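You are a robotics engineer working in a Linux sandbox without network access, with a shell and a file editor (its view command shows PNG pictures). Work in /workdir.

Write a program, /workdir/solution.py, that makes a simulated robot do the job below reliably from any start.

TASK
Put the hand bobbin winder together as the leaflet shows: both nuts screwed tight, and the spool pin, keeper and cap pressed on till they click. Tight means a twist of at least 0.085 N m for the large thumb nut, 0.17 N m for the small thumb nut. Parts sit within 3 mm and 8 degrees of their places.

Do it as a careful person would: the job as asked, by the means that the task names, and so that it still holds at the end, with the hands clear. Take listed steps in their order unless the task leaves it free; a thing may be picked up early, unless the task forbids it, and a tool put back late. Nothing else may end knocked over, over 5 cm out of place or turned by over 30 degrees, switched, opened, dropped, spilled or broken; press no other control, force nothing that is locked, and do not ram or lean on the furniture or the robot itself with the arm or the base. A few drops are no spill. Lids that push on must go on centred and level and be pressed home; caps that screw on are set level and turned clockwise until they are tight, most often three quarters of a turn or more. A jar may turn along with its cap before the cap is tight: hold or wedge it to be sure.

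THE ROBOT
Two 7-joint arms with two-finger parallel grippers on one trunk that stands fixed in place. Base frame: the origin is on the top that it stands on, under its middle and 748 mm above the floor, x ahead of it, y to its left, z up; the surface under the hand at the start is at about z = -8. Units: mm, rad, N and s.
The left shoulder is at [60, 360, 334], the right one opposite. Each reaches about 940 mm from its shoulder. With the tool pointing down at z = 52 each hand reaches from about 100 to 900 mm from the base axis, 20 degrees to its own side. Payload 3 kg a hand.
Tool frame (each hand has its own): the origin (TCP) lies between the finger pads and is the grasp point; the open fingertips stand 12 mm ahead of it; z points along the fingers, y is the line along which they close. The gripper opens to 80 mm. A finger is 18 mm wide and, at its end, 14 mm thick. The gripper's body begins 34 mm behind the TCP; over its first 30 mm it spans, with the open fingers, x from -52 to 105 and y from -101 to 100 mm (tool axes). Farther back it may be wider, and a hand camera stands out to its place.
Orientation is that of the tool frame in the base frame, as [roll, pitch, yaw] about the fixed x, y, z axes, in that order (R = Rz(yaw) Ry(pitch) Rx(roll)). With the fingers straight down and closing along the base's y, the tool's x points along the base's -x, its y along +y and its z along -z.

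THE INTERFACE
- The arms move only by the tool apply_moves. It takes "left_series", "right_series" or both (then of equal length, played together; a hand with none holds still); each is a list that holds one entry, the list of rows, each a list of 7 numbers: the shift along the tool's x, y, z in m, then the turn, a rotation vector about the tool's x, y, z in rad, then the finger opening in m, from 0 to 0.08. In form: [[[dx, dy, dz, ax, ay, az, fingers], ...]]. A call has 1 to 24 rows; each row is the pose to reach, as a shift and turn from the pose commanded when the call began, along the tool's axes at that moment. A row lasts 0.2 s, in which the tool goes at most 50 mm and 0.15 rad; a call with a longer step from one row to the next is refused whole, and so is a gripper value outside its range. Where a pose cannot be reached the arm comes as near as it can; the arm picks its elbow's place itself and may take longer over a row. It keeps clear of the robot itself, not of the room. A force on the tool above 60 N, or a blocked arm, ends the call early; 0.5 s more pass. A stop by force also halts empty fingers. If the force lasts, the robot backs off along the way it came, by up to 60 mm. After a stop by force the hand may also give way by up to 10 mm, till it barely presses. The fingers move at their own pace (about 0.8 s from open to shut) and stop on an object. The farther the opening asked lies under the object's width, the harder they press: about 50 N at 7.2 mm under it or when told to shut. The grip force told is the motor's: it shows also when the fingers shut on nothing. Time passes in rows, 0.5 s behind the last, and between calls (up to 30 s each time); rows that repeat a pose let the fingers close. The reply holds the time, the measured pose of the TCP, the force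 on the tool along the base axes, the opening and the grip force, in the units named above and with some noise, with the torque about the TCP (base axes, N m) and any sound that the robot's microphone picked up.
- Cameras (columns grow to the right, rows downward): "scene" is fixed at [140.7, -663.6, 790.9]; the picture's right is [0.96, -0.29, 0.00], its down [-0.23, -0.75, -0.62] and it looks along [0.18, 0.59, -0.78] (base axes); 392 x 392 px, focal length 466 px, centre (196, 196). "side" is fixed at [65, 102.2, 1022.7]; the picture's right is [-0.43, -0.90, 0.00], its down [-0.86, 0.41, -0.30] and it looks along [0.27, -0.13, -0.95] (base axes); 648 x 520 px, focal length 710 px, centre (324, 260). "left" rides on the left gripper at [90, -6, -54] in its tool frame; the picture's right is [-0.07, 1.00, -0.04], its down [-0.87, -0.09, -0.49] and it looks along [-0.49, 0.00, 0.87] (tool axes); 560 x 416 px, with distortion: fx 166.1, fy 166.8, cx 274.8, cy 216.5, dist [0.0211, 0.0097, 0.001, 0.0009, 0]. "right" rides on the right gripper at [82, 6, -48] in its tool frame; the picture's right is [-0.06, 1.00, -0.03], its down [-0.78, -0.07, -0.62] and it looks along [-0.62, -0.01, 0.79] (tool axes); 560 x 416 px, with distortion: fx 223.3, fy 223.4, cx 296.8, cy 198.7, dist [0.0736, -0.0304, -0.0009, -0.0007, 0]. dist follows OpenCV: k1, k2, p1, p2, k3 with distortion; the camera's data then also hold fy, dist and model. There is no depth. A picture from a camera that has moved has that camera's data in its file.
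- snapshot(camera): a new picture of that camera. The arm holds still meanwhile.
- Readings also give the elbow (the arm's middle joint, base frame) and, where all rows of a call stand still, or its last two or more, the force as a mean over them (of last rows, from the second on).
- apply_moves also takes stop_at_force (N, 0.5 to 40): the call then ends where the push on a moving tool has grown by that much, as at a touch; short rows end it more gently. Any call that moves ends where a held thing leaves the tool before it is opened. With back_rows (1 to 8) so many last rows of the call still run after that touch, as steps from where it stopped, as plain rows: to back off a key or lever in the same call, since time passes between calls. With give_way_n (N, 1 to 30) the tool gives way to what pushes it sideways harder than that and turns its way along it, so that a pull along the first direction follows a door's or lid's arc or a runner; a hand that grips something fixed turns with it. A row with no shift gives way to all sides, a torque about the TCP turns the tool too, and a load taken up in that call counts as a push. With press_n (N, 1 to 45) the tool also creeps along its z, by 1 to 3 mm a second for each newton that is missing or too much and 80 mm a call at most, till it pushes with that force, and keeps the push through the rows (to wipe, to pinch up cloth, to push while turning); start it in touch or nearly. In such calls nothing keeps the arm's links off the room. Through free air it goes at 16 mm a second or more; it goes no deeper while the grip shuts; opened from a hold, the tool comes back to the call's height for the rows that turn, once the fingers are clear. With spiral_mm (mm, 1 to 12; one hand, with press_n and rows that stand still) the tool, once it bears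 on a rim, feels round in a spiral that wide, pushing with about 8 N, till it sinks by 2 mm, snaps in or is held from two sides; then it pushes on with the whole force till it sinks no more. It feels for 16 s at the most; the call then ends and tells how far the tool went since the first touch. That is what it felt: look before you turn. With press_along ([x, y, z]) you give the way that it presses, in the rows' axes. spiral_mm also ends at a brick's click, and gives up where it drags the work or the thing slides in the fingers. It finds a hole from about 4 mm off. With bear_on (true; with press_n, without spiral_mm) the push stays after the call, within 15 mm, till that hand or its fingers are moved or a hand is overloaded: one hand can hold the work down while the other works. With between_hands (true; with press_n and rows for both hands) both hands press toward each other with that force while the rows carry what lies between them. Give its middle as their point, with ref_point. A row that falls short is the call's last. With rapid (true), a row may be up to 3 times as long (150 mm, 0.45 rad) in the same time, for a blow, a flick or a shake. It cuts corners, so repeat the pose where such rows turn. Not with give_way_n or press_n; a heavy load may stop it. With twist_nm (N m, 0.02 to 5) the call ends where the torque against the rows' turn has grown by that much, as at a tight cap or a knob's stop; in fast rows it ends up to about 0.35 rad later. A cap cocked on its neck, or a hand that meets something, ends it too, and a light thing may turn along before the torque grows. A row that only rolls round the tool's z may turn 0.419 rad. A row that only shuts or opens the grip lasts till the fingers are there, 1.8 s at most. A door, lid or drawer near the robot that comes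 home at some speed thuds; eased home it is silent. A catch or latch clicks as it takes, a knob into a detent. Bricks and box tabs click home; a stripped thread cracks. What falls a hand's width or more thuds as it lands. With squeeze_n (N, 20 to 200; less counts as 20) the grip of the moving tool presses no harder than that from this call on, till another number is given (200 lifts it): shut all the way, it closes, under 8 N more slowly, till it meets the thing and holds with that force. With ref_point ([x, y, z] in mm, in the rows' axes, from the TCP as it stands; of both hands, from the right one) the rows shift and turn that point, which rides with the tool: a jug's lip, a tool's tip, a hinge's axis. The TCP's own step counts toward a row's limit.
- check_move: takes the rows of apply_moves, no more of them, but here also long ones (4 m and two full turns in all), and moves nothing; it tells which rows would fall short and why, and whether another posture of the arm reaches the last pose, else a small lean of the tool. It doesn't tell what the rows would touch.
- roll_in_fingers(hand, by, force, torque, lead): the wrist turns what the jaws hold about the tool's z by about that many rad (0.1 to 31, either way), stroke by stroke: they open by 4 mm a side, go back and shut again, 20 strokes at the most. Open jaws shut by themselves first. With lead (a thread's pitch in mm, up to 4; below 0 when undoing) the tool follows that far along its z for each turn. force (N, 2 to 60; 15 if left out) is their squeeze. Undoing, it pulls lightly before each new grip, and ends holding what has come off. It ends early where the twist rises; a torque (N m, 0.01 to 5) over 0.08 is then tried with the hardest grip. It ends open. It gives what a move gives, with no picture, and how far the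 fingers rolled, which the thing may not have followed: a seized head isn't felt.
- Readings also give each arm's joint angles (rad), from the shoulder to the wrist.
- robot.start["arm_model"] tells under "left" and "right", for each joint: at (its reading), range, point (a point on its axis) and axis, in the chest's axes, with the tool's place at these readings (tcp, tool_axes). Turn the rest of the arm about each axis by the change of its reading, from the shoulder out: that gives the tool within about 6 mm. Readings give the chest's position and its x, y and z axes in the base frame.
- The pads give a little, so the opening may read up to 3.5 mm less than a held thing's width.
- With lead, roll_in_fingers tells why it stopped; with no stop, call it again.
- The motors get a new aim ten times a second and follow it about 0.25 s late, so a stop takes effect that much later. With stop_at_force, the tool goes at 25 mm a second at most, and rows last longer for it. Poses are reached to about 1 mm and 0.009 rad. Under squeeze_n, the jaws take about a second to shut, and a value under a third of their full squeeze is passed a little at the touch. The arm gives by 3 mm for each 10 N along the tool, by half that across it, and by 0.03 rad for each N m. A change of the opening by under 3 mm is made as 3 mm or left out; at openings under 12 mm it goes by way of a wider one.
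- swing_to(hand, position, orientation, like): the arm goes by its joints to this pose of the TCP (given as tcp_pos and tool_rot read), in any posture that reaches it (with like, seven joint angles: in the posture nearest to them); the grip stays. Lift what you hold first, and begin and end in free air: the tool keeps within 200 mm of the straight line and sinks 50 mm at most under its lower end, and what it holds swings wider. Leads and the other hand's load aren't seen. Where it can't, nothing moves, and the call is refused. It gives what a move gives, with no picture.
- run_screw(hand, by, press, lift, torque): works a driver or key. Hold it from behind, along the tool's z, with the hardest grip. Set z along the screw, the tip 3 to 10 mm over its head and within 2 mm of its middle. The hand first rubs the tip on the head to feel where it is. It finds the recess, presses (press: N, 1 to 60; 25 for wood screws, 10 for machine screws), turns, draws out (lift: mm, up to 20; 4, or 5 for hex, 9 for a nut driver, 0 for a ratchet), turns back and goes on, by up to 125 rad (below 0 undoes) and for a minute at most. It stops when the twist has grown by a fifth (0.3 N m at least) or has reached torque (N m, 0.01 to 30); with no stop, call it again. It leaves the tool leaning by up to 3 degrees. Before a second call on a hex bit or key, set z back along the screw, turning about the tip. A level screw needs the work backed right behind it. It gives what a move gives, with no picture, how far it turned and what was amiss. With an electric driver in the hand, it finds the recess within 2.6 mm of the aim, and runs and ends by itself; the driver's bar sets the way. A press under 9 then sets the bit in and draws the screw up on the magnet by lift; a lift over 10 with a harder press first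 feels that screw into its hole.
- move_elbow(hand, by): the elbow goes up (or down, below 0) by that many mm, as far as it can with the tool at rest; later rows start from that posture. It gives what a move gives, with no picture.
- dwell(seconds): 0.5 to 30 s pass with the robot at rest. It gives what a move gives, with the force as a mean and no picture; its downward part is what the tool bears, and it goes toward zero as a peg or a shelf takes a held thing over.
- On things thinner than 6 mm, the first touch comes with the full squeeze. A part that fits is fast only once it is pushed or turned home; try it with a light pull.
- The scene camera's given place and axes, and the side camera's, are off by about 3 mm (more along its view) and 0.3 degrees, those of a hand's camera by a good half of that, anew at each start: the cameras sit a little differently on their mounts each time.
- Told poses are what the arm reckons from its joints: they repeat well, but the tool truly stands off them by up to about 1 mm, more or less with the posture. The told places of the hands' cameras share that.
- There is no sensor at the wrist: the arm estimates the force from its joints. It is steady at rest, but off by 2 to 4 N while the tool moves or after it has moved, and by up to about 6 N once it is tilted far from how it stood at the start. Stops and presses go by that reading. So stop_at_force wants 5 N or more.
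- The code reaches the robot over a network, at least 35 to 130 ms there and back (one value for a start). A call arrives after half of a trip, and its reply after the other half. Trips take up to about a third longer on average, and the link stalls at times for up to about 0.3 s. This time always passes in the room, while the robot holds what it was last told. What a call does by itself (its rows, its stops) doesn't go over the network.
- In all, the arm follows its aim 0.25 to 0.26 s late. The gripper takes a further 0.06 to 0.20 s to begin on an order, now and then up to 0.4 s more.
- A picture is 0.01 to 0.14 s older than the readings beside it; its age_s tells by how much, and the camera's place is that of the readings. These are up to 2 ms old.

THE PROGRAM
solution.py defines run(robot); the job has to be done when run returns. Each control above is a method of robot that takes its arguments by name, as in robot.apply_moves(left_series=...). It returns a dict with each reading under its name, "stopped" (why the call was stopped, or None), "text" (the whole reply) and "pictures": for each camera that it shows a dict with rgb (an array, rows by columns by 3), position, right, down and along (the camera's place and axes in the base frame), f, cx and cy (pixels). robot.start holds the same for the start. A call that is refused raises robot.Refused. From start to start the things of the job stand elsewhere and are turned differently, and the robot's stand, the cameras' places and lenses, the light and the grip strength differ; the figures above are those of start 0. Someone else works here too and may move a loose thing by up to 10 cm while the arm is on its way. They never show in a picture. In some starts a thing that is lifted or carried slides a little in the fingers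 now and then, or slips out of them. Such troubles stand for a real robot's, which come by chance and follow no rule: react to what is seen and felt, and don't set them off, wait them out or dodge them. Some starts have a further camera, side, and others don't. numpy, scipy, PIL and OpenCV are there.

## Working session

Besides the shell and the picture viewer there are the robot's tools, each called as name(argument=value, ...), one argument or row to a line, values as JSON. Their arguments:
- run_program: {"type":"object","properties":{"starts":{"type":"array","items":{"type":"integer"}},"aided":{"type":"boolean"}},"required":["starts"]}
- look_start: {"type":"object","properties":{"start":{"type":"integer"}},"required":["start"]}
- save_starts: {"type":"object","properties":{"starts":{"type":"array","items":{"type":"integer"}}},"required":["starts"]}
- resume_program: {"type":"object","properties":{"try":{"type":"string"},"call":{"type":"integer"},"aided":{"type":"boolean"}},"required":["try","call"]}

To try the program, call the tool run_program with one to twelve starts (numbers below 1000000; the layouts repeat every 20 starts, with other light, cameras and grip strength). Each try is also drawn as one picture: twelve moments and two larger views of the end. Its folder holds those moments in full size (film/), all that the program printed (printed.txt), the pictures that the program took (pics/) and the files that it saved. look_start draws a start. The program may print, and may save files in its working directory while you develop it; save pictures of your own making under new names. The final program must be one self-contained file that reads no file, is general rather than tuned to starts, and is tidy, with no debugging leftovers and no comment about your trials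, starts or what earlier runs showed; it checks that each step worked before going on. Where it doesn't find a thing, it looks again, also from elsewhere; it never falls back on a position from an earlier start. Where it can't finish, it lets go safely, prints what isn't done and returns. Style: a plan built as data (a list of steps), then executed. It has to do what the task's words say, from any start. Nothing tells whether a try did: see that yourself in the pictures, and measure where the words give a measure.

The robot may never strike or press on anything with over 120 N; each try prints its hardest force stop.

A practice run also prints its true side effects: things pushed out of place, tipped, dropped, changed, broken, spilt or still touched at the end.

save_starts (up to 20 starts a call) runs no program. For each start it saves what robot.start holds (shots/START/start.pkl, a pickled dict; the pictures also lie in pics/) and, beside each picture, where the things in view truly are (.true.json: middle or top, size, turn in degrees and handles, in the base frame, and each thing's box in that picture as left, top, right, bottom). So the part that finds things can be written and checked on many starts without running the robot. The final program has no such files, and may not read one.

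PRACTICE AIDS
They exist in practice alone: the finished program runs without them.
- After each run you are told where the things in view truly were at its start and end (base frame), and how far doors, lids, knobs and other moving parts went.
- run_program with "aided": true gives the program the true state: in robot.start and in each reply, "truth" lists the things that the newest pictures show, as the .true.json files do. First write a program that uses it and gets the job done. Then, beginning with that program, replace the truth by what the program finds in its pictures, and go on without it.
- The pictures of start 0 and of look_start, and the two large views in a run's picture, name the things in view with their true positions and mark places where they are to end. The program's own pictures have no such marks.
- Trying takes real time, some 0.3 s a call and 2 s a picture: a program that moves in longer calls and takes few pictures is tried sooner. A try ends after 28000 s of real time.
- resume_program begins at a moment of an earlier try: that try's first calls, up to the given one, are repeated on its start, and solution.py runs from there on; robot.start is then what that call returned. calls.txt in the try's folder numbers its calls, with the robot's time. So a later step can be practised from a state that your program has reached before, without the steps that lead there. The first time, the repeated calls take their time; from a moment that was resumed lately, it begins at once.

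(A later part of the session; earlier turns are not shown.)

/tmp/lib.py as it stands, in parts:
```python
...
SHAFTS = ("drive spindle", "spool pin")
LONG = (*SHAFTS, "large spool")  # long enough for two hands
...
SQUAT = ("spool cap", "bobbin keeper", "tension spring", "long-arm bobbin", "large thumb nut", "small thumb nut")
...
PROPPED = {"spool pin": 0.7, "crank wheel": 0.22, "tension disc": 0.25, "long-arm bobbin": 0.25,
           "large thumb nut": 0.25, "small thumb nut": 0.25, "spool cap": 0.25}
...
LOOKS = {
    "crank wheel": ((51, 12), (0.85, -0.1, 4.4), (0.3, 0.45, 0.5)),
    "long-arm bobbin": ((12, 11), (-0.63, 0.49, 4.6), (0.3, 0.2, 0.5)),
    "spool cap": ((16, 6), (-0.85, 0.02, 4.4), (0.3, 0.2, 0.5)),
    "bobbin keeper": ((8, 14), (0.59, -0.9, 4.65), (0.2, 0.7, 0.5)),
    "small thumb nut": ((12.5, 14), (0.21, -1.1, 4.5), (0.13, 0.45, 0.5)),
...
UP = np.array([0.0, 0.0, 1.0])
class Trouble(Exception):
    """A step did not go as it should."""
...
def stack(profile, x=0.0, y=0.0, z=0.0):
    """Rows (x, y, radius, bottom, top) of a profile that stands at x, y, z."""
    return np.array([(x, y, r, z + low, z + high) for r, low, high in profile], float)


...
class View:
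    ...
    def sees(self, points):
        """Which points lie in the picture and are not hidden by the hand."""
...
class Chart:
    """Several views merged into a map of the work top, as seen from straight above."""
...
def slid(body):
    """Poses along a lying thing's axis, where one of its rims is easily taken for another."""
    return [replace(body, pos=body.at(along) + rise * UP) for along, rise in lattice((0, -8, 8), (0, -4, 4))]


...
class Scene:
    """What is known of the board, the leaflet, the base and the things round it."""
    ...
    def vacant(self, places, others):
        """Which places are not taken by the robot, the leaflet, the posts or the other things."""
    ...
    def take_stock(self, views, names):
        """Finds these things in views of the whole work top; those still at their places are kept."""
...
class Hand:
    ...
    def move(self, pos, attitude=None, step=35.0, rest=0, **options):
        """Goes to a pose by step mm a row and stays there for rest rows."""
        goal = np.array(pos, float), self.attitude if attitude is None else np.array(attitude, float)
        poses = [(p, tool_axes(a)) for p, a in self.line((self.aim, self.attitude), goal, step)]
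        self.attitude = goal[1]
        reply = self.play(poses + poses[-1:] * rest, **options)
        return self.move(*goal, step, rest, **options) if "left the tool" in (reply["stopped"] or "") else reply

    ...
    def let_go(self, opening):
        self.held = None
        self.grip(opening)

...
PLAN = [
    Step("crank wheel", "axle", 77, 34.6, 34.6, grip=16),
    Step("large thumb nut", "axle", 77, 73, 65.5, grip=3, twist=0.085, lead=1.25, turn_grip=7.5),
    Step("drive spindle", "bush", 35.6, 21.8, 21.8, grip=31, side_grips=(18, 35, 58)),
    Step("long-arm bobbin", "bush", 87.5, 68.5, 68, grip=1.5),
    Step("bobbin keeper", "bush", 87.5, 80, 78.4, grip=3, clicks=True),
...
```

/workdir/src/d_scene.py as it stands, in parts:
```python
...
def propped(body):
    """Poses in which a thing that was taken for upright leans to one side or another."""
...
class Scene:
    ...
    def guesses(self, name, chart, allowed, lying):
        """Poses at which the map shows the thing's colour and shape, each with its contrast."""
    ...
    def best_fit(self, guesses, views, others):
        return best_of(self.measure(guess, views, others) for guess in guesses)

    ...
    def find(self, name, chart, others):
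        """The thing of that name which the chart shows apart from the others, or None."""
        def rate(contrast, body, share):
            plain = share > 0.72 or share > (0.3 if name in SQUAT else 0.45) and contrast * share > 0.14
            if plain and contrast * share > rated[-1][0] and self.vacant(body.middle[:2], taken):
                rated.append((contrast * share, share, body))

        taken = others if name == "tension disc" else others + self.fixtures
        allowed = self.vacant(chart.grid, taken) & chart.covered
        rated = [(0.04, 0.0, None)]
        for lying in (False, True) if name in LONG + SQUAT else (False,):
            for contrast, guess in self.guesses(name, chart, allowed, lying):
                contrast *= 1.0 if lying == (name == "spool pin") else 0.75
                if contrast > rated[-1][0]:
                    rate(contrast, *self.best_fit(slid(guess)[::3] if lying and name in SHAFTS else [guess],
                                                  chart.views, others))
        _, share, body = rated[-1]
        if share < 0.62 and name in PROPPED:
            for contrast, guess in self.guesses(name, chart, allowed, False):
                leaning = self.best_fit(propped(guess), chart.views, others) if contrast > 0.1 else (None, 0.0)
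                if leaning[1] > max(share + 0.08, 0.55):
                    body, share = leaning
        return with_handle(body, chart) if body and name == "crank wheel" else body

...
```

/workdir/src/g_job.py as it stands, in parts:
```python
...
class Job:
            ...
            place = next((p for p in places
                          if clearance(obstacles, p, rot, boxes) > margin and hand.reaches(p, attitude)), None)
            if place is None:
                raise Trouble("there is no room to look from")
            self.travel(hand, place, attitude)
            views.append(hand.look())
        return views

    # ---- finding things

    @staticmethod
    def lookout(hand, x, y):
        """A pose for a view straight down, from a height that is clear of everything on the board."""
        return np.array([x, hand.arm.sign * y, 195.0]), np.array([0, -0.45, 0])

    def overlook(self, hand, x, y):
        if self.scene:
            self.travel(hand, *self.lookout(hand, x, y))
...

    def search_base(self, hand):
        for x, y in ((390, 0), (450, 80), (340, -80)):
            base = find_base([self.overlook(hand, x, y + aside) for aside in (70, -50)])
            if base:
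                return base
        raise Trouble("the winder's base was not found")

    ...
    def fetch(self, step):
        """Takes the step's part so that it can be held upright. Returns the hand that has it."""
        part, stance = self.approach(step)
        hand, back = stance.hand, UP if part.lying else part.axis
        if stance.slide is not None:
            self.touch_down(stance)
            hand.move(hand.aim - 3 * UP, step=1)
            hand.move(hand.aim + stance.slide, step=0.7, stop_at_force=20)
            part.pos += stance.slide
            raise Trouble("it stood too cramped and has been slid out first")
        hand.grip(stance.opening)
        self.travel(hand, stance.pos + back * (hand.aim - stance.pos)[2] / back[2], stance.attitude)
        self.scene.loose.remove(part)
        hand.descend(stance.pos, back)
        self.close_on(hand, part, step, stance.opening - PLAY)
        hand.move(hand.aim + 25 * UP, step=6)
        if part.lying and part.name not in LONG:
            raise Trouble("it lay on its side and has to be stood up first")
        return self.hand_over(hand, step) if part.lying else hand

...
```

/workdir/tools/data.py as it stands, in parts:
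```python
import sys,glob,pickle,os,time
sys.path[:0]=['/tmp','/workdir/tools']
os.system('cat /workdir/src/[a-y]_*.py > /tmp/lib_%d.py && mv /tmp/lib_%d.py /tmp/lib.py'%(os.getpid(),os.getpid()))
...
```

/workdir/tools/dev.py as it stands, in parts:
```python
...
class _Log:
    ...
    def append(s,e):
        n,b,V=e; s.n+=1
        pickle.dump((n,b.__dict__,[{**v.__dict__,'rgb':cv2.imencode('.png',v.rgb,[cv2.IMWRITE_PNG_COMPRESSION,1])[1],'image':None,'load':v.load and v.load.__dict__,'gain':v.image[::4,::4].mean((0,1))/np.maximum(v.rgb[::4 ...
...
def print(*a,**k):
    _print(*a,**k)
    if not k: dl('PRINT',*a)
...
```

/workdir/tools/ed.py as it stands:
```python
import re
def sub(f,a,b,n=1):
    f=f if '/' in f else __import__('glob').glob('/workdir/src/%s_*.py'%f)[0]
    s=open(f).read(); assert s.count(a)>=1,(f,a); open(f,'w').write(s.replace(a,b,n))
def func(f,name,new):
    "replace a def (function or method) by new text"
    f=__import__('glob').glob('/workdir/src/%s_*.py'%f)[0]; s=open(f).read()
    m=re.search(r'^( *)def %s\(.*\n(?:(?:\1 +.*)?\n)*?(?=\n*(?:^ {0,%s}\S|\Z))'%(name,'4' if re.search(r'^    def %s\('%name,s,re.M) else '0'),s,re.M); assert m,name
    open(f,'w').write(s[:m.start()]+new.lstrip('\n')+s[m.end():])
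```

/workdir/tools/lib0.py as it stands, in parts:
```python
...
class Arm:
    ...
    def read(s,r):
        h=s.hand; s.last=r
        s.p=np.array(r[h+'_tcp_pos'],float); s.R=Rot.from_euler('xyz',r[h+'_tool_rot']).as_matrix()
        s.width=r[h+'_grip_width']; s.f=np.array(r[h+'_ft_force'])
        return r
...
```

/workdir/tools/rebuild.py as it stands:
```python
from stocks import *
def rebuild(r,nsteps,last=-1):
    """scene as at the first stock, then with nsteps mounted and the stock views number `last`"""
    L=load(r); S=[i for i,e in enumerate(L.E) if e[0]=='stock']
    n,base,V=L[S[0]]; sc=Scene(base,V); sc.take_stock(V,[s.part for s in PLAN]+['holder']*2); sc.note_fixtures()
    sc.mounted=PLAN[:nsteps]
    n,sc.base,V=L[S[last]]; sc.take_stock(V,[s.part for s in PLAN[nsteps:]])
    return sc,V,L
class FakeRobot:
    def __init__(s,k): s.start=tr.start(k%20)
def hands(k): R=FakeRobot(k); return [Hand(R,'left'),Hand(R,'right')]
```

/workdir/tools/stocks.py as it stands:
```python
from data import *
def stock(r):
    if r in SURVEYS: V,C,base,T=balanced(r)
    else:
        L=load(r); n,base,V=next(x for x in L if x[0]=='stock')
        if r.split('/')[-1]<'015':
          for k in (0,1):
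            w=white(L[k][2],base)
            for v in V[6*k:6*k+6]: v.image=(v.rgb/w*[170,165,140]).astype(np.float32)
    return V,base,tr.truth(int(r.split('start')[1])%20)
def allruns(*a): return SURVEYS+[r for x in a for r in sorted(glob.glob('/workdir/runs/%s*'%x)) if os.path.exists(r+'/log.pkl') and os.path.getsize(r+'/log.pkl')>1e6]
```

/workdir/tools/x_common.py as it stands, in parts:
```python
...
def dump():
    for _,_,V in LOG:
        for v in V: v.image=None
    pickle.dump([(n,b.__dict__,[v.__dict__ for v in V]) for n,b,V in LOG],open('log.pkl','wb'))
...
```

View /workdir/v/a.png

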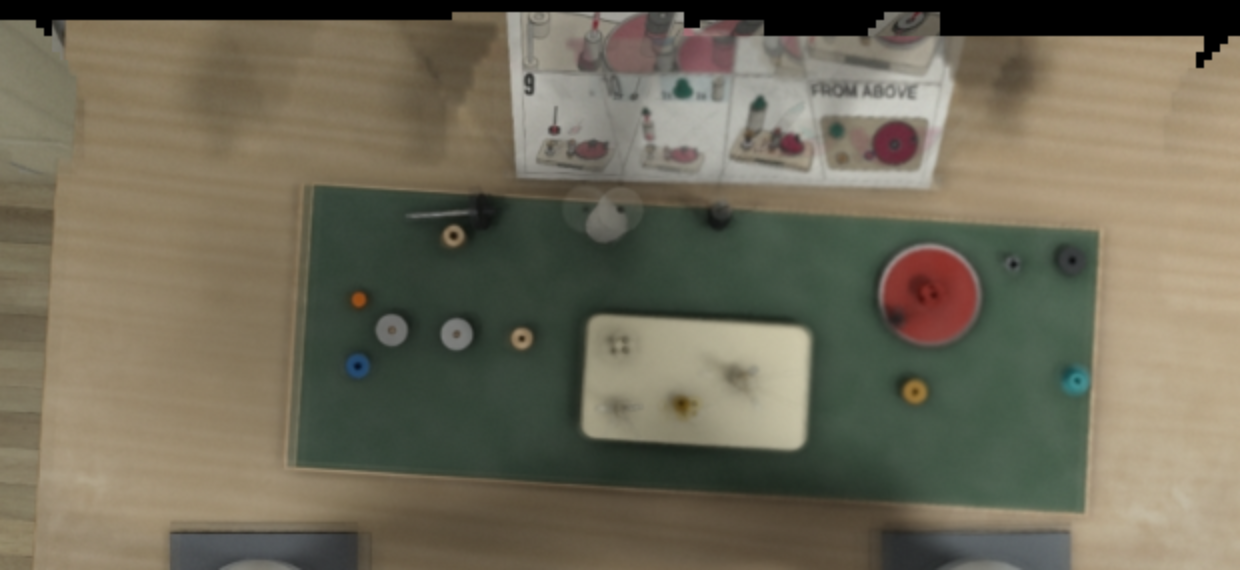

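```bash
cd /workdir; grep -A1 " held " runs/0[3-7]*/dev.txt | grep "off aim" | cut -c1-150 | head -20; cat src/e_hand.py | sed -n '/^class Hand/,$p'
```

```text
runs/070_start299/dev.txt- 873 #473     off aim right [ -1.17  -0.14 -11.4 ] [461.3 166.2  40.2] [-0.3  -0.06 -0.01] [0.85 0.77 0.06 1.72 0.02 0.67 1.
class Hand:
    """One arm with its gripper and camera. It keeps track of the commanded pose, its aim."""

    def __init__(self, robot, side):
        self.robot, self.side = robot, side
        self.arm = ArmModel(robot.start, side)
        self.mount_error, self.gain = np.zeros(6), np.ones(3)
        self.held, self.held_width = None, 0.0
        self.clicked = False
        self.note(robot.start)
        self.opening = min(self.width, WIDE_OPEN)
        self.resync()

    def note(self, reply):
        self.time = reply["time"]
        self.pos = np.array(reply[self.side + "_tcp_pos"], float)
        self.rot = Rotation.from_euler("xyz", reply[self.side + "_tool_rot"]).as_matrix()
        self.width = reply[self.side + "_grip_width"]
        self.joints = np.array(reply[self.side + "_joint angles"])
        self.clicked |= bool(re.search("heard:.*(snap|click)", reply["text"]))
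        return reply

    def resync(self):
        """Takes the measured pose for the aim, after a call that chose its own way."""
        self.aim, self.aim_rot = self.pos.copy(), self.rot.copy()
        self.attitude = attitude_of(self.rot, self.arm.bearing(self.pos) + self.arm.sign * self.joints[6])

    @property
    def load(self):
        """The held part, in the base frame."""
        return self.held.moved(self.pos, self.rot)

    def boxes(self, opening=None):
        """Boxes round the hand at that opening, or else as it is now and with its load."""
        if opening is not None:
            return np.vstack([hand_boxes(opening), HAND_FITTINGS])
        if self.held is None:
            return self.boxes(self.opening)
        points = np.vstack([skin(self.held), self.held.pos])
        return np.vstack([self.boxes(self.width), [(points.min(0), points.max(0))]])

    def reaches(self, pos, attitude):
        from_other_shoulder = self.arm.outreach(pos, attitude) + (0, 2 * self.arm.shoulder[1])
        return (np.linalg.norm(from_other_shoulder) > min(400 * abs(attitude[1]), 290)
                and clearance(ROBOT_SKIN, pos, tool_axes(attitude), self.boxes(WIDE_OPEN)) > 2
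                and self.arm.posture(pos, attitude) is not None)

    def play(self, poses, **options):
        """Goes through poses (place, axes), one a row."""
        while poses:
            part, poses = poses[:24], poses[24:]
            rows = [[*((pos - self.aim) @ self.aim_rot / 1000),
                     *Rotation.from_matrix(self.aim_rot.T @ rot).as_rotvec(), self.opening / 1000]
                    for pos, rot in part]
            series = {self.side + "_series": [np.array(rows).tolist()]}
            reply = self.note(self.robot.apply_moves(**series, **options))
            self.aim, self.aim_rot = part[-1]
            if reply["stopped"] or np.linalg.norm(self.aim - self.pos) > 20:
                self.resync()
                break
        if self.held and (self.width < self.held_width / 2 or "left the tool" in (reply["stopped"] or "")):
            self.check_hold()
        return reply

    def check_hold(self):
        """After a slip, the fingers either have the part by a thinner piece above, or have lost it."""
        held, self.held = self.held, None
        self.grip(0)
        tips = held.local([0, 0, 12])[2]
        for r, low, high in PROFILES[held.name]:
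            if high > max(low, tips) and -3.5 < self.width - 2 * r * held.scale < 1.5 and self.width > 2:
                self.held, self.held_width = replace(held, pos=held.at(min(tips - low, 0))), self.width
                return
        self.grip(self.held_width + PLAY)
        raise Trouble("it slipped out of the fingers")

    def line(self, start, end, step=35.0):
        """Poses (place, attitude) from one to another, a row apart, that keep off the shoulder.

        A long turn is made upright, since a tilted hand could take the wrist over its dead point.
        """
        def blend(t):
            return a_turn * np.maximum(1 - t * ease, 0) + b_turn * np.maximum(1 - (1 - t) * ease, 0)

        (a, a_turn), (b, b_turn) = start, end
        ease = np.maximum(abs(b_turn[0] - a_turn[0]) * np.array([0, 1, 1]), 1)
        swept = 10 * np.linalg.norm(np.diff(blend(np.linspace(0, 1, 11)[:, None]), axis=0), axis=1).max()
        count = int(np.ceil(max(np.linalg.norm(b - a) / step, swept / 0.11, 1)))
        nearest = min(330, *(np.linalg.norm(self.arm.outreach(*pose)) for pose in (start, end)))
        for t in np.linspace(0, 1, count + 1)[1:]:
            pos, attitude = a + t * (b - a), blend(t)
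            out = self.arm.outreach(pos, attitude)
            pos[:2] += unit(out) * max(nearest - np.linalg.norm(out), 0)
            yield pos, attitude

    def move(self, pos, attitude=None, step=35.0, rest=0, **options):
        """Goes to a pose by step mm a row and stays there for rest rows."""
        goal = np.array(pos, float), self.attitude if attitude is None else np.array(attitude, float)
        poses = [(p, tool_axes(a)) for p, a in self.line((self.aim, self.attitude), goal, step)]
        self.attitude = goal[1]
        reply = self.play(poses + poses[-1:] * rest, **options)
        return self.move(*goal, step, rest, **options) if "left the tool" in (reply["stopped"] or "") else reply

    def settle(self, place, point=np.zeros(3), tolerance=0.25, back=UP):
        """Brings a point of the tool to a place; tells whether it got there.

        The joints stick, so each try comes in afresh.
        """
        goal = place - tool_axes(self.attitude) @ point
        for gain in (1, 0.6, 0.6, 0.5, 0.5, 0.4, 0.4):
            poses = [(goal + back * height, tool_axes(self.attitude)) for height in (6, 6, 4, 2, 0, 0)]
            if self.play(poses, stop_at_force=14)["stopped"]:
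                return False
            error = place - self.pos - self.rot @ point
            if np.linalg.norm(error * (1, 1, 0.4)) < tolerance:
                break
            goal = goal + gain * np.clip(error, -4, 4)
        return np.linalg.norm(error) < 3

    def descend(self, pos, back=UP):
        """Brings the open fingers down round a part."""
        if (self.move(pos + 6 * back, step=5, stop_at_force=12)["stopped"]
                or not self.settle(pos, tolerance=0.45, back=back)):
            raise Trouble("the hand met something on its way down")

    def swing(self, pos, attitude, like=None):
        """Goes to a pose by the joints, in a posture like that one or else the usual. The tool strays meanwhile."""
        like = self.arm.posture(pos, attitude) if like is None else like
        if like is not None and abs(like - self.joints).max() > 0.35:
            with suppress(self.robot.Refused):
                self.note(self.robot.swing_to(
                    hand=self.side, position=pos.tolist(), like=like.tolist(),
                    orientation=Rotation.from_matrix(tool_axes(attitude)).as_euler("xyz").tolist()))
                self.resync()

    def grip(self, opening, **options):
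        self.opening = float(np.clip(opening, 0, WIDE_OPEN))
        return self.play([(self.aim, self.aim_rot)] * 3, **options)

    def let_go(self, opening):
        self.held = None
        self.grip(opening)

    def press(self, forces, depth=np.inf):
        """Pushes straight down with one force after the other, till it clicks or has sunk so deep, and eases off."""
        place, start = self.pos.copy(), self.aim.copy()
        outward = np.r_[unit(place[:2] - self.arm.shoulder), 0]
        for force, growth in zip(forces, np.diff([0, *forces])):
            aim = self.aim + 0.5 * (place - self.pos) * (1, 1, 0) - ARM_SPLAY * growth * outward
            if force <= HARDEST_PRESS:
                reply = self.play([(aim, self.aim_rot)] * 6, press_n=force, press_along=(-self.aim_rot[2]).tolist())
            else:
                reply = self.play([(aim - ARM_GIVE * growth * UP, self.aim_rot)] * 6)
            if self.clicked or reply["stopped"] or place[2] - self.pos[2] > depth:
                break
        self.aim[2] = self.pos[2] - ARM_GIVE * reply[self.side + "_ft_force"][2]
        self.move([*start[:2], self.pos[2]], step=3, rest=1)
        self.resync()

    def push(self, force, **options):
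        """Pushes straight down."""
        self.play([(self.aim, self.aim_rot)] * 6, press_n=force, press_along=(-self.aim_rot[2]).tolist(), **options)
        self.resync()

    def swivel(self, pos, yaw):
        """Turns the open, upright hand about its own axis."""
        rows = int(abs(yaw - self.attitude[0]) / 0.35) + 2
        yaws, self.attitude = np.linspace(self.attitude[0], yaw, rows), np.array([yaw, 0, 0])
        self.play([(pos, tool_axes((each, 0, 0))) for each in (*yaws, yaw)])

    def twist(self, angle, squeeze):
        """Grips a nut, turns it a little and lets go. Returns the torque that it bore.

        The reading drifts with each move of the arm, so that of the opened hand is taken for its zero.
        """
        opening, key = self.opening, self.side + "_moment"
        self.grip(0, squeeze_n=squeeze)
        loaded = self.play([(self.aim, self.aim_rot @ turn([0, 0, angle * row / 5])) for row in range(1, 6)])
        return loaded[key][2] - self.grip(opening)[key][2]

    def roll(self, angle, lead):
        """Turns a nut with a light grip. Tells whether the twist rose."""
        reply = self.note(self.robot.roll_in_fingers(hand=self.side, by=angle, force=15, torque=0.07, lead=lead))
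        self.opening = self.width
        self.resync()
        if "nothing" in reply["text"] or "passed its limit" in reply["text"]:
            self.grip(WIDE_OPEN / 2)
            raise Trouble("the fingers lost it while turning")
        return "rose" in reply["text"]

    def look(self):
        picture = self.robot.snapshot(camera=self.side)["pictures"][self.side]
        return View(picture, self.pos, self.rot, self.width, self.mount_error, self.gain, self.held and self.load)
```

```bash
cd /workdir && cat tools/dev.py; ls tools; grep -h "follow" runs/0[3-7]*/dev.txt | awk '{print}' | grep -v GONE | python3 -c "
import sys,re
for l in sys.stdin:
    m=re.search(r'ax \[([^\]]*)\]',l)
    if m:
        a=[float(x) for x in m.group(1).split()]
        if 0.5<a[2]<0.999: print(re.sub(' +',' ',l.strip())[:150])
" | head -40
```

```text
# ======================= development harness =======================
import pickle, time as _t, traceback
np.set_printoptions(precision=2, suppress=True, linewidth=200)
class _Log:
    def __init__(s): s.n=0; s.f=open('log.pkl','wb')
    def __len__(s): return s.n
    def append(s,e):
        n,b,V=e; s.n+=1
        pickle.dump((n,b.__dict__,[{**v.__dict__,'rgb':cv2.imencode('.png',v.rgb,[cv2.IMWRITE_PNG_COMPRESSION,1])[1],'image':None,'load':v.load and v.load.__dict__,'gain':v.image[::4,::4].mean((0,1))/np.maximum(v.rgb[::4,::4].mean((0,1)),1e-6)} for v in V]),s.f); s.f.flush()
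LOG=_Log(); _F=open('dev.txt','w'); _S=dict(t=0,n=0,truth=[])
def dl(*a):
    print('%4.0f #%d'%(_S['t'],_S['n']),*a,file=_F,flush=True)
def _extra(r):
    return ' | '.join(re.sub(r' in row.*force on the tool changed.*',' by force',l)[:230] for l in r['text'].split('\n') if not re.match(r'(left_|right_|chest|time|stops so far|head pan|left joints|right joints)',l))
class Spy:
    def __init__(s,robot): s._r=robot; s.start=robot.start; s.Refused=robot.Refused
    def __getattr__(s,name):
        f=getattr(s._r,name)
        def g(**k):
            r=f(**k); _S['n']+=1; _S['t']=r.get('time',_S['t'])
            if r.get('truth'): _S['truth']=r['truth']
            if name!='snapshot':
                side=k.get('hand') or ('left' if 'left_series' in k else 'right'); e=_extra(r)
                o={a:b for a,b in k.items() if a in('press_n','spiral_mm','squeeze_n','twist_nm') and b!=45 or a=='press_n'}
                if e or o or name!='apply_moves': dl('   ',name,side,o or '',r[side+'_tcp_pos'],'F',r[side+'_ft_force'],'M',r[side+'_moment'][2],'w',r[side+'_grip_width'],e)
            return r
        return g
def wrapm(cls,name,after=None,before=None):
    f=getattr(cls,name)
    def g(*a,**k):
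        if before: before(*a,**k)
        r=f(*a,**k)
        if after: after(r,*a,**k)
        return r
    setattr(cls,name,g)
def _tr(name,p):
    T=[t for t in _S['truth'] if t['name']==name]
    if not T: return ''
    t=min(T,key=lambda t:np.linalg.norm(t['centre']-p)); return 'TRUE-est %s tilt %s'%((t['centre']-p).round(1),t['tilt'])
_fit=fit
def fit(body,views,*a,**k):
    import sys
    r=_fit(body,views,*a,**k); who=sys._getframe(1).f_code.co_name
    if who not in('measure','<listcomp>','find_base','sight_load'):
        LOG.append((who+' '+body.name,r[0],views))
        d=r[0].pos-body.pos; w=Rotation.from_matrix(r[0].rot@body.rot.T).as_rotvec()*100
        if body.name!='base': d=r[0].middle-body.middle
        if who=='sight_load': d=d@views[0].tool; w=w@views[0].tool
        dl('  fit',len(LOG)-1,who,body.name,'d',d,'w',w,'q %.2f'%r[1],'s %.4f'%r[0].scale if body.name=='base' else _tr(body.name,r[0].middle))
    return r
def _follow(r,sc,body,views,*a,**k):
    LOG.append(('follow '+body.name,r or body,views)); dl('  follow',len(LOG)-1,body.name,body.middle,'GONE' if r is None else '%s ax %s q %.2f %s'%(r.middle-body.middle,r.axis,sc.measure(r,views,[])[1],_tr(body.name,r.middle)))
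wrapm(Scene,'follow',_follow)
wrapm(Scene,'take_stock',lambda r,sc,views,names:(LOG.append(('stock',sc.base,views)),dl('stock',len(LOG)-1,len(sc.loose),'of',len(names),[(b.name[-8:],*b.middle.round().astype(int).tolist(),*'L'*bool(b.lying)) for b in sc.loose])))
wrapm(Job,'carry_out',before=lambda j,st:dl('STEP',st.part))
wrapm(Job,'approach',lambda r,*a:dl('  stance',r[1].hand.side,r[1].pos,r[1].attitude,'cost %.1f'%r[1].cost))
wrapm(Job,'close_on',lambda r,j,h,*a:dl('  held',h.held.pos,'tilt %.3f'%upright_tilt(h.held)))
wrapm(Job,'lower',lambda r,j,h,st:dl('  lowered',j.scene.base.local(h.load.pos),'rest',st.rest,h.attitude))
wrapm(Job,'press_home',lambda r,j,h,st,*a:h.held and dl('  pressed',j.scene.base.local(h.load.pos),'seat',st.seat))
def _inhand(r,h):
    T=[t for t in _S['truth'] if h.held is not None and t['name']==h.held.name]
    if T:
        t=min(T,key=lambda t:np.linalg.norm(t['centre']-h.load.middle)); d=(t['centre']-h.load.middle-3.7*UP*(t['name']=='crank wheel'))@h.rot
        if np.linalg.norm(d)>1.8 or abs(t['tilt']-np.degrees(np.arccos(h.load.axis[2])))>2.5: dl('  INHAND true-kin (tool)',d.round(1),'tilt',t['tilt'],'kin %.0f'%np.degrees(np.arccos(h.load.axis[2])))
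wrapm(Hand,'look',_inhand)
def _sl(j,h,v): _S['hp']=h.held.pos.copy(); LOG.append(('load '+h.held.name,h.load,[v]))
wrapm(Job,'sight_load',lambda r,j,h,v:dl('  sight_load',len(LOG)-1,h.held.pos-_S['hp']),_sl)
_print=print
def print(*a,**k):
    _print(*a,**k)
    if not k: dl('PRINT',*a)
wrapm(Hand,'play',lambda r,h,*a,**k: np.linalg.norm(h.aim-h.pos)>5 and dl('    off aim',h.side,h.pos-h.aim,h.pos,h.attitude,h.joints))
wrapm(Job,'carry_out',lambda r,j,st:_S.setdefault('ok',[]).append(st.part))
_run=run
def run(robot):
    t0=_t.time()
    try: _run(Spy(robot))
    except Exception as e:
        dl(traceback.format_exc()); print('EXC',repr(e)[:200])
    finally:
        print('confirmed',len(_S.get('ok',[])),'real %.0f cpu %.0f mem %d'%(_t.time()-t0,_t.process_time(),__import__('resource').getrusage(0).ru_maxrss/1024))
def _tw(r,h,*a):
    T={t['name']:t['yaw'] for t in _S['truth']}; n='small thumb nut' if a[0]>0.07 else 'large thumb nut'
    dl('  TWIST %.2f'%r,a[1],((T[n]-T['winder base'])%360,T['winder base']) if n in T and 'winder base' in T else '')
wrapm(Hand,'twist',_tw)
wrapm(Job,'tighten',lambda r,*a:dl('  TIGHT',r))

wrapm(Job,'release',lambda r,j,h,st:dl('  released +%.0f'%(h.opening-grip_width(st,j.scene.scale)-PLAY)))
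cam.py
data.py
dev.py
e1.py
e2.py
e3.py
e4.py
ed.py
fitbase.py
fitparts.py
holdreg.py
ik0.py
lib0.py
mc.py
mcplate.py
pinreg.py
planreg.py
probe.py
rebuild.py
reg.py
res.sh
squatreg.py
stocks.py
sum.sh
tr.py
tw.sh
vis0.py
x1.py
x2.py
x3.py
x_a.py
x_common.py
x_curve.py
x_drop.py
x_drop2.py
x_head.py
x_hold.py
x_nine.py
x_nut.py
x_park.py
x_roll.py
x_screw.py
x_slide.py
x_squat.py
631 #392 follow 24 crank wheel [468.89 -50.86 32.99] [-0.14 0.34 0.44] ax [ 0.2 -0.01 0.98] q 0.80 TRUE-est [1.2 0.5 3.6] tilt 11
640 #350 follow 27 spool pin [388.49 254.63 46.81] [ 0.45 0.35 -5.16] ax [ 0.04 -0.64 0.77] q 0.56 TRUE-est [ 0.1 -1. 3.3] tilt 40
833 #515 follow 39 crank wheel [446.77 -76.26 29.07] [-0.17 0.23 -0.86] ax [ 0.14 -0.16 0.98] q 0.65 TRUE-est [ 0.4 -1. 3.8] tilt 12
198 #109 follow 8 large thumb nut [ 343.02 -294.02 15.62] [ 1.65 -0.02 -0.45] ax [-0.02 0.1 0.99] q 0.58
332 #193 follow 7 large thumb nut [ 443.66 -453.51 -3.61] [-0.02 0.44 -4.23] ax [ 0.02 -0.43 0.9 ] q 0.68 TRUE-est [ 0.4 -0.9 4.8] tilt 180
1605 #936 follow 32 large thumb nut [ 380.76 -353.96 5.89] [-2.66 -1.67 0.47] ax [ 0.13 -0.13 0.98] q 0.58 TRUE-est [ 0.9 -0.4 0.6] tilt 180
231 #133 follow 5 crank wheel [ 398.3 -202.39 34.35] [-0.01 0.01 -0.04] ax [ 0.11 -0.28 0.96] q 0.69
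```

```bash
cd /workdir && diff old/src_059/g_job.py src/g_job.py | head -60; ./py <<'E'
from rebuild import *
V,base,T=stock('/workdir/runs/070_start299')
ch=Chart(V)
coarse = np.pad(ch.grid[2::4, 2::4], ((0, 0), (0, 0), (0, 1)), constant_values=15)
seen = sum(view.sees(coarse) for view in V).astype(np.uint8)
s=cv2.resize(seen,ch.grid.shape[1::-1],interpolation=0)
im=np.stack([np.minimum(s,4)*60]*3,-1).astype(np.uint8); im[~ch.covered,0]=200
from PIL import Image
Image.fromarray(cv2.resize(im[::-1,::-1],None,fx=1.5,fy=1.5)).save('v/a.png')
E
```

```text
102a103,107
>     @staticmethod
>     def lookout(hand, x, y):
>         """A pose for a view straight down, from a height that is clear of everything on the board."""
>         return np.array([x, hand.arm.sign * y, 195.0]), np.array([0, -0.45, 0])
> 
104,105d108
<         """A view straight down, from a height that is clear of everything on the board."""
<         pos, attitude = (x, hand.arm.sign * y, 195), (0, -0.45, 0)
107c110
<             self.travel(hand, pos, attitude)
---
>             self.travel(hand, *self.lookout(hand, x, y))
109c112
<             hand.move(pos, attitude, rest=1)
---
>             hand.move(*self.lookout(hand, x, y), rest=1)
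113,114c116,122
<         views = [self.overlook(hand, x, y + shift)
<                  for x, y in ((470, 80), (340, 80), (340, 260), (470, 260), (470, 440), (340, 440))]
---
>         """Views of the hand's half of the work top; once the leaflet is known, also from beside it."""
>         def clear(pos, attitude):
>             return self.scene and clearance(self.scene.obstacles(), pos, tool_axes(attitude), hand.boxes()) > 35
> 
>         spots = (470, 80), (340, 80), (340, 260), (470, 260), (555, 360), (555, 490), (470, 440), (340, 440)
>         views = [self.overlook(hand, x, y + shift) for x, y in spots
>                  if x < 500 or clear(*self.lookout(hand, x, y + shift))]
292c300,301
<             rated.append((np.linalg.norm(pos - hand.pos) / 30 - clearance(obstacles, pos, rot, boxes), pos, attitude))
---
>             effort = np.linalg.norm(pos - hand.pos) / 20 + max(-hand.arm.sign * pos[1], 0) / 10
>             rated.append((effort - clearance(obstacles, pos, rot, boxes), pos, attitude))
446a456,462
>     def release(self, hand, step):
>         """Opens as far as there is room, so that even a loose shaft strips off a part that clings to a pad."""
>         least, obstacles = grip_width(step, self.scene.scale) + PLAY, self.scene.obstacles()
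>         obstacles = obstacles[np.linalg.norm((obstacles - self.scene.seat(step).pos)[:, :2], axis=1) > 22]
>         hand.let_go(next((opening for opening in least + np.arange(20, 0, -4)
>                           if clearance(obstacles, hand.pos, hand.rot, hand.boxes(opening)) > 3), least))
> 
451c467
<             hand.let_go(grip_width(step, scene.scale) + PLAY)
---
>             self.release(hand, step)
532a549
> 
```

View /workdir/v/a.png

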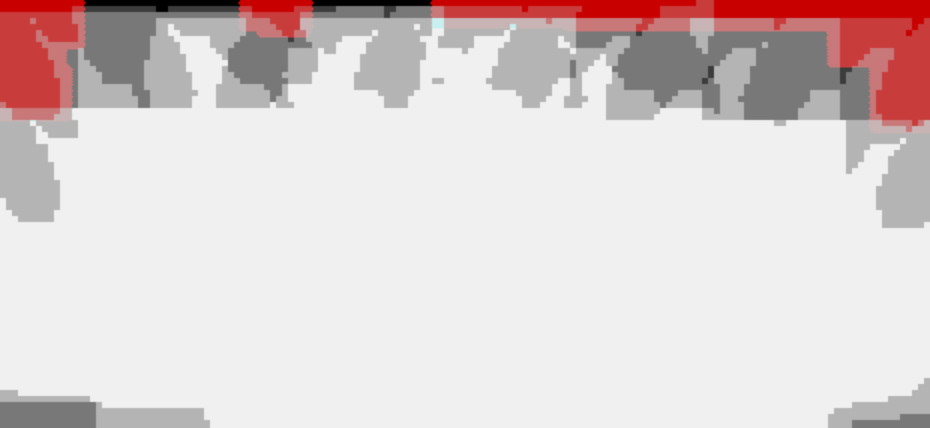

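```bash
cd /workdir && python3 - <<'E'
import sys; sys.path.insert(0,'/workdir/tools')
from ed import *
import re
p='/workdir/src/g_job.py'; s=open(p).read(); o=open('/workdir/old/src_059/g_job.py').read()
a='    # ---- finding things\n'; b='    def search_base'
s=s[:s.index(a)]+o[o.index(a):o.index(b)]+s[s.index(b):]
old='''        hand.move(hand.aim + 25 * UP, step=6)
        if part.lying and part.name not in LONG:'''
new='''        hand.move(hand.aim + 10 * UP, step=5)
        if hand.aim[2] - hand.pos[2] > 6:
            hand.move(stance.pos, step=5)
            hand.let_go(stance.opening)
            self.scene.fixtures.append(part)
            raise Trouble("what the fingers took does not come off the board")
        hand.move(hand.aim + 15 * UP, step=6)
        if part.lying and part.name not in LONG:'''
if old in s: s=s.replace(old,new)
open(p,'w').write(s)
p='/workdir/src/d_scene.py'; s=open(p).read()
old='''        _, share, body = rated[-1]
        if share < 0.62 and name in PROPPED:
            for contrast, guess in self.guesses(name, chart, allowed, False):
                leaning = self.best_fit(propped(guess), chart.views, others) if contrast > 0.1 else (None, 0.0)
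                if leaning[1] > max(share + 0.08, 0.55):
                    body, share = leaning
'''
new='''        rating, share, body = rated[-1]
        if share < 0.62 and name in PROPPED:
            least = 0.1 if name == "spool pin" else max(rating, 0.2)  # a leaning pin shows little of its face
            for contrast, guess in self.guesses(name, chart, allowed, False):
                leaning = self.best_fit(propped(guess), chart.views, others) if contrast > least else (None, 0.0)
                if leaning[1] > max(share + 0.08, 0.55):
                    body, share = leaning
'''
if old in s: s=s.replace(old,new)
open(p,'w').write(s)
E
sed -n '/finding things/,/def search_base/p' src/g_job.py; cat tools/reg.py
```

```text
    # ---- finding things

    def overlook(self, hand, x, y):
        """A view straight down, from a height that is clear of everything on the board."""
        pos, attitude = (x, hand.arm.sign * y, 195), (0, -0.45, 0)
        if self.scene:
            self.travel(hand, pos, attitude)
        else:
            hand.move(pos, attitude, rest=1)
        return hand.look()

    def sweep(self, hand, shift=0.0):
        views = [self.overlook(hand, x, y + shift)
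                 for x, y in ((470, 80), (340, 80), (340, 260), (470, 260), (470, 440), (340, 440))]
        hand.move(*self.rest_pose(hand))
        return views

    def search_base(self, hand):
from stocks import *
from multiprocessing import Pool
names=[s.part for s in PLAN]+['holder']*2
def one(r):
    V,base,T=stock(r)
    C={}; g0=Scene.guesses
    def g(s,name,*a):
        for c,b in g0(s,name,*a):
            if any(x['name']==name and np.linalg.norm((x['centre']-b.middle)[:2])<12 for x in T): C[name]=max(C.get(name,0),c)
            yield c,b
    Scene.guesses=g
    t=time.time(); sc=Scene(base,V); sc.take_stock(V,names); out=[]; Scene.guesses=g0
    for b in sc.loose:
        if b.name!='holder':
            e=min(np.linalg.norm((x['centre']-b.middle)[:2]) for x in T if x['name']==b.name)
            if e>3 or b.lying!=(b.name=='spool pin'): out.append((b.name,round(e),bool(b.lying)))
    lf=[x for x in T if 'leaflet' in x['name']][0]
    return r[-11:],len(sc.loose),out,set(names)-{b.name for b in sc.loose} or '',sc.leaflet.flat(np.array(lf['centre'])).round(),round(time.time()-t),' '.join('%2d'%(100*C.get(n,0)) for n in list(LOOKS)[:-1])
print(list(LOOKS))
with Pool(2) as p:
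    for x in p.imap(one,[r for r in allruns(*sys.argv[1:]) if any(r.split('/')[-1].startswith(a) for a in sys.argv[1:])]): print(*x,flush=True)
```

```bash
cd /workdir && cat > tools/margin.py <<'E'
from stocks import *
from multiprocessing import Pool
names=[s.part for s in PLAN]+['holder']*2
def one(r):
  try:
    V,base,T=stock(r)
    sc=Scene(base,V); M={}
    f0=Scene.find
    def f(s,name,chart,others):
        if name!='holder':
            allowed=s.vacant(chart.grid,others)&chart.covered; tru,fal=(0,0,0),(0,0,0)
            for lying in (False,True) if name in LONG+SQUAT else (False,):
                for c,g in s.guesses(name,chart,allowed,lying):
                    c*=1.0 if lying==(name=='spool pin') else .75
                    if c<0.06: continue
                    ok=any(x['name']==name and np.linalg.norm((x['centre']-g.middle)[:2])<(45 if name=='spool pin' else 14) for x in T)
                    if c<(tru if ok else fal)[0]: continue
                    b,q=s.best_fit(slid(g)[::3] if lying and name in SHAFTS else [g],V,others)
                    e=(round(float(c*q),2),round(float(c),2),round(float(q),2))
                    if ok: tru=max(tru,e)
                    else: fal=max(fal,e)
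            M[name]=(tru,fal)
        return f0(s,name,chart,others)
    Scene.find=f; sc.take_stock(V,names); Scene.find=f0; out=[]
    for b in sc.loose:
        if b.name!='holder':
            e=min(np.linalg.norm((x['centre']-b.middle)[:2]) for x in T if x['name']==b.name)
            if e>4 or (b.lean>0.05)!=(b.name=='spool pin'): out.append((b.name,round(e),round(float(b.lean),2)))
    return r[-12:],len(sc.loose),out,M
  except Exception as e: return r[-12:],0,[repr(e)],{}
R=[r for r in allruns(*sys.argv[1:]) if any(r.split('/')[-1].startswith(a) for a in sys.argv[1:])]
with Pool(2) as p: A=list(p.imap(one,R))
pickle.dump(A,open('/workdir/v/margin.pkl','wb'))
for r,n,out,M in A:
    if n!=14 or out: print(r,n,out)
print(len(A),'surveys')
for name in list(LOOKS)[:-1]:
    X=sorted((M[name][0][0]-M[name][1][0],r,M[name]) for r,_,_,M in A if name in M)
    print(name,'| worst margins',[(r,m) for _,r,m in X[:3]],'| strongest false',max(m[1] for _,_,m in X))
E
cd tools && time python3 margin.py 034 047 049 050 057 058 061 069 070
```

```text
Still running in the background as job /tmp/bash_jobs.1000/55d028ba981d (pid 30279).
```

```bash
ps aux | grep margin | head; free -m; cat /tmp/bash_jobs.1000/55d028ba981d/std*; cat /workdir/py
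```

```text
agent    30619  0.0  0.0   4320  2668 ?        S    21:32   0:00 grep margin
               total        used        free      shared  buff/cache   available
Mem:            3984         755        2695          13         814        3229
Swap:              0           0           0
#!/bin/sh
# run a script from stdin with tools/data.py preloaded
export OMP_NUM_THREADS=1 PYTHONPATH=$PYTHONPATH:/workdir/tools PYTHONDONTWRITEBYTECODE=1
f=$(mktemp /tmp/sXXXX.py); (echo "from data import *"; cat) > $f; cd /workdir; python3 $f "$@"; rm $f
```

```bash
for i in $(seq 56); do [ -f /tmp/bash_jobs.1000/55d028ba981d/rc ] && break; sleep 10; done; cat /tmp/bash_jobs.1000/55d028ba981d/std*; ps aux | grep margin | head -3 | cut -c1-100
```

```text
(no output)
```

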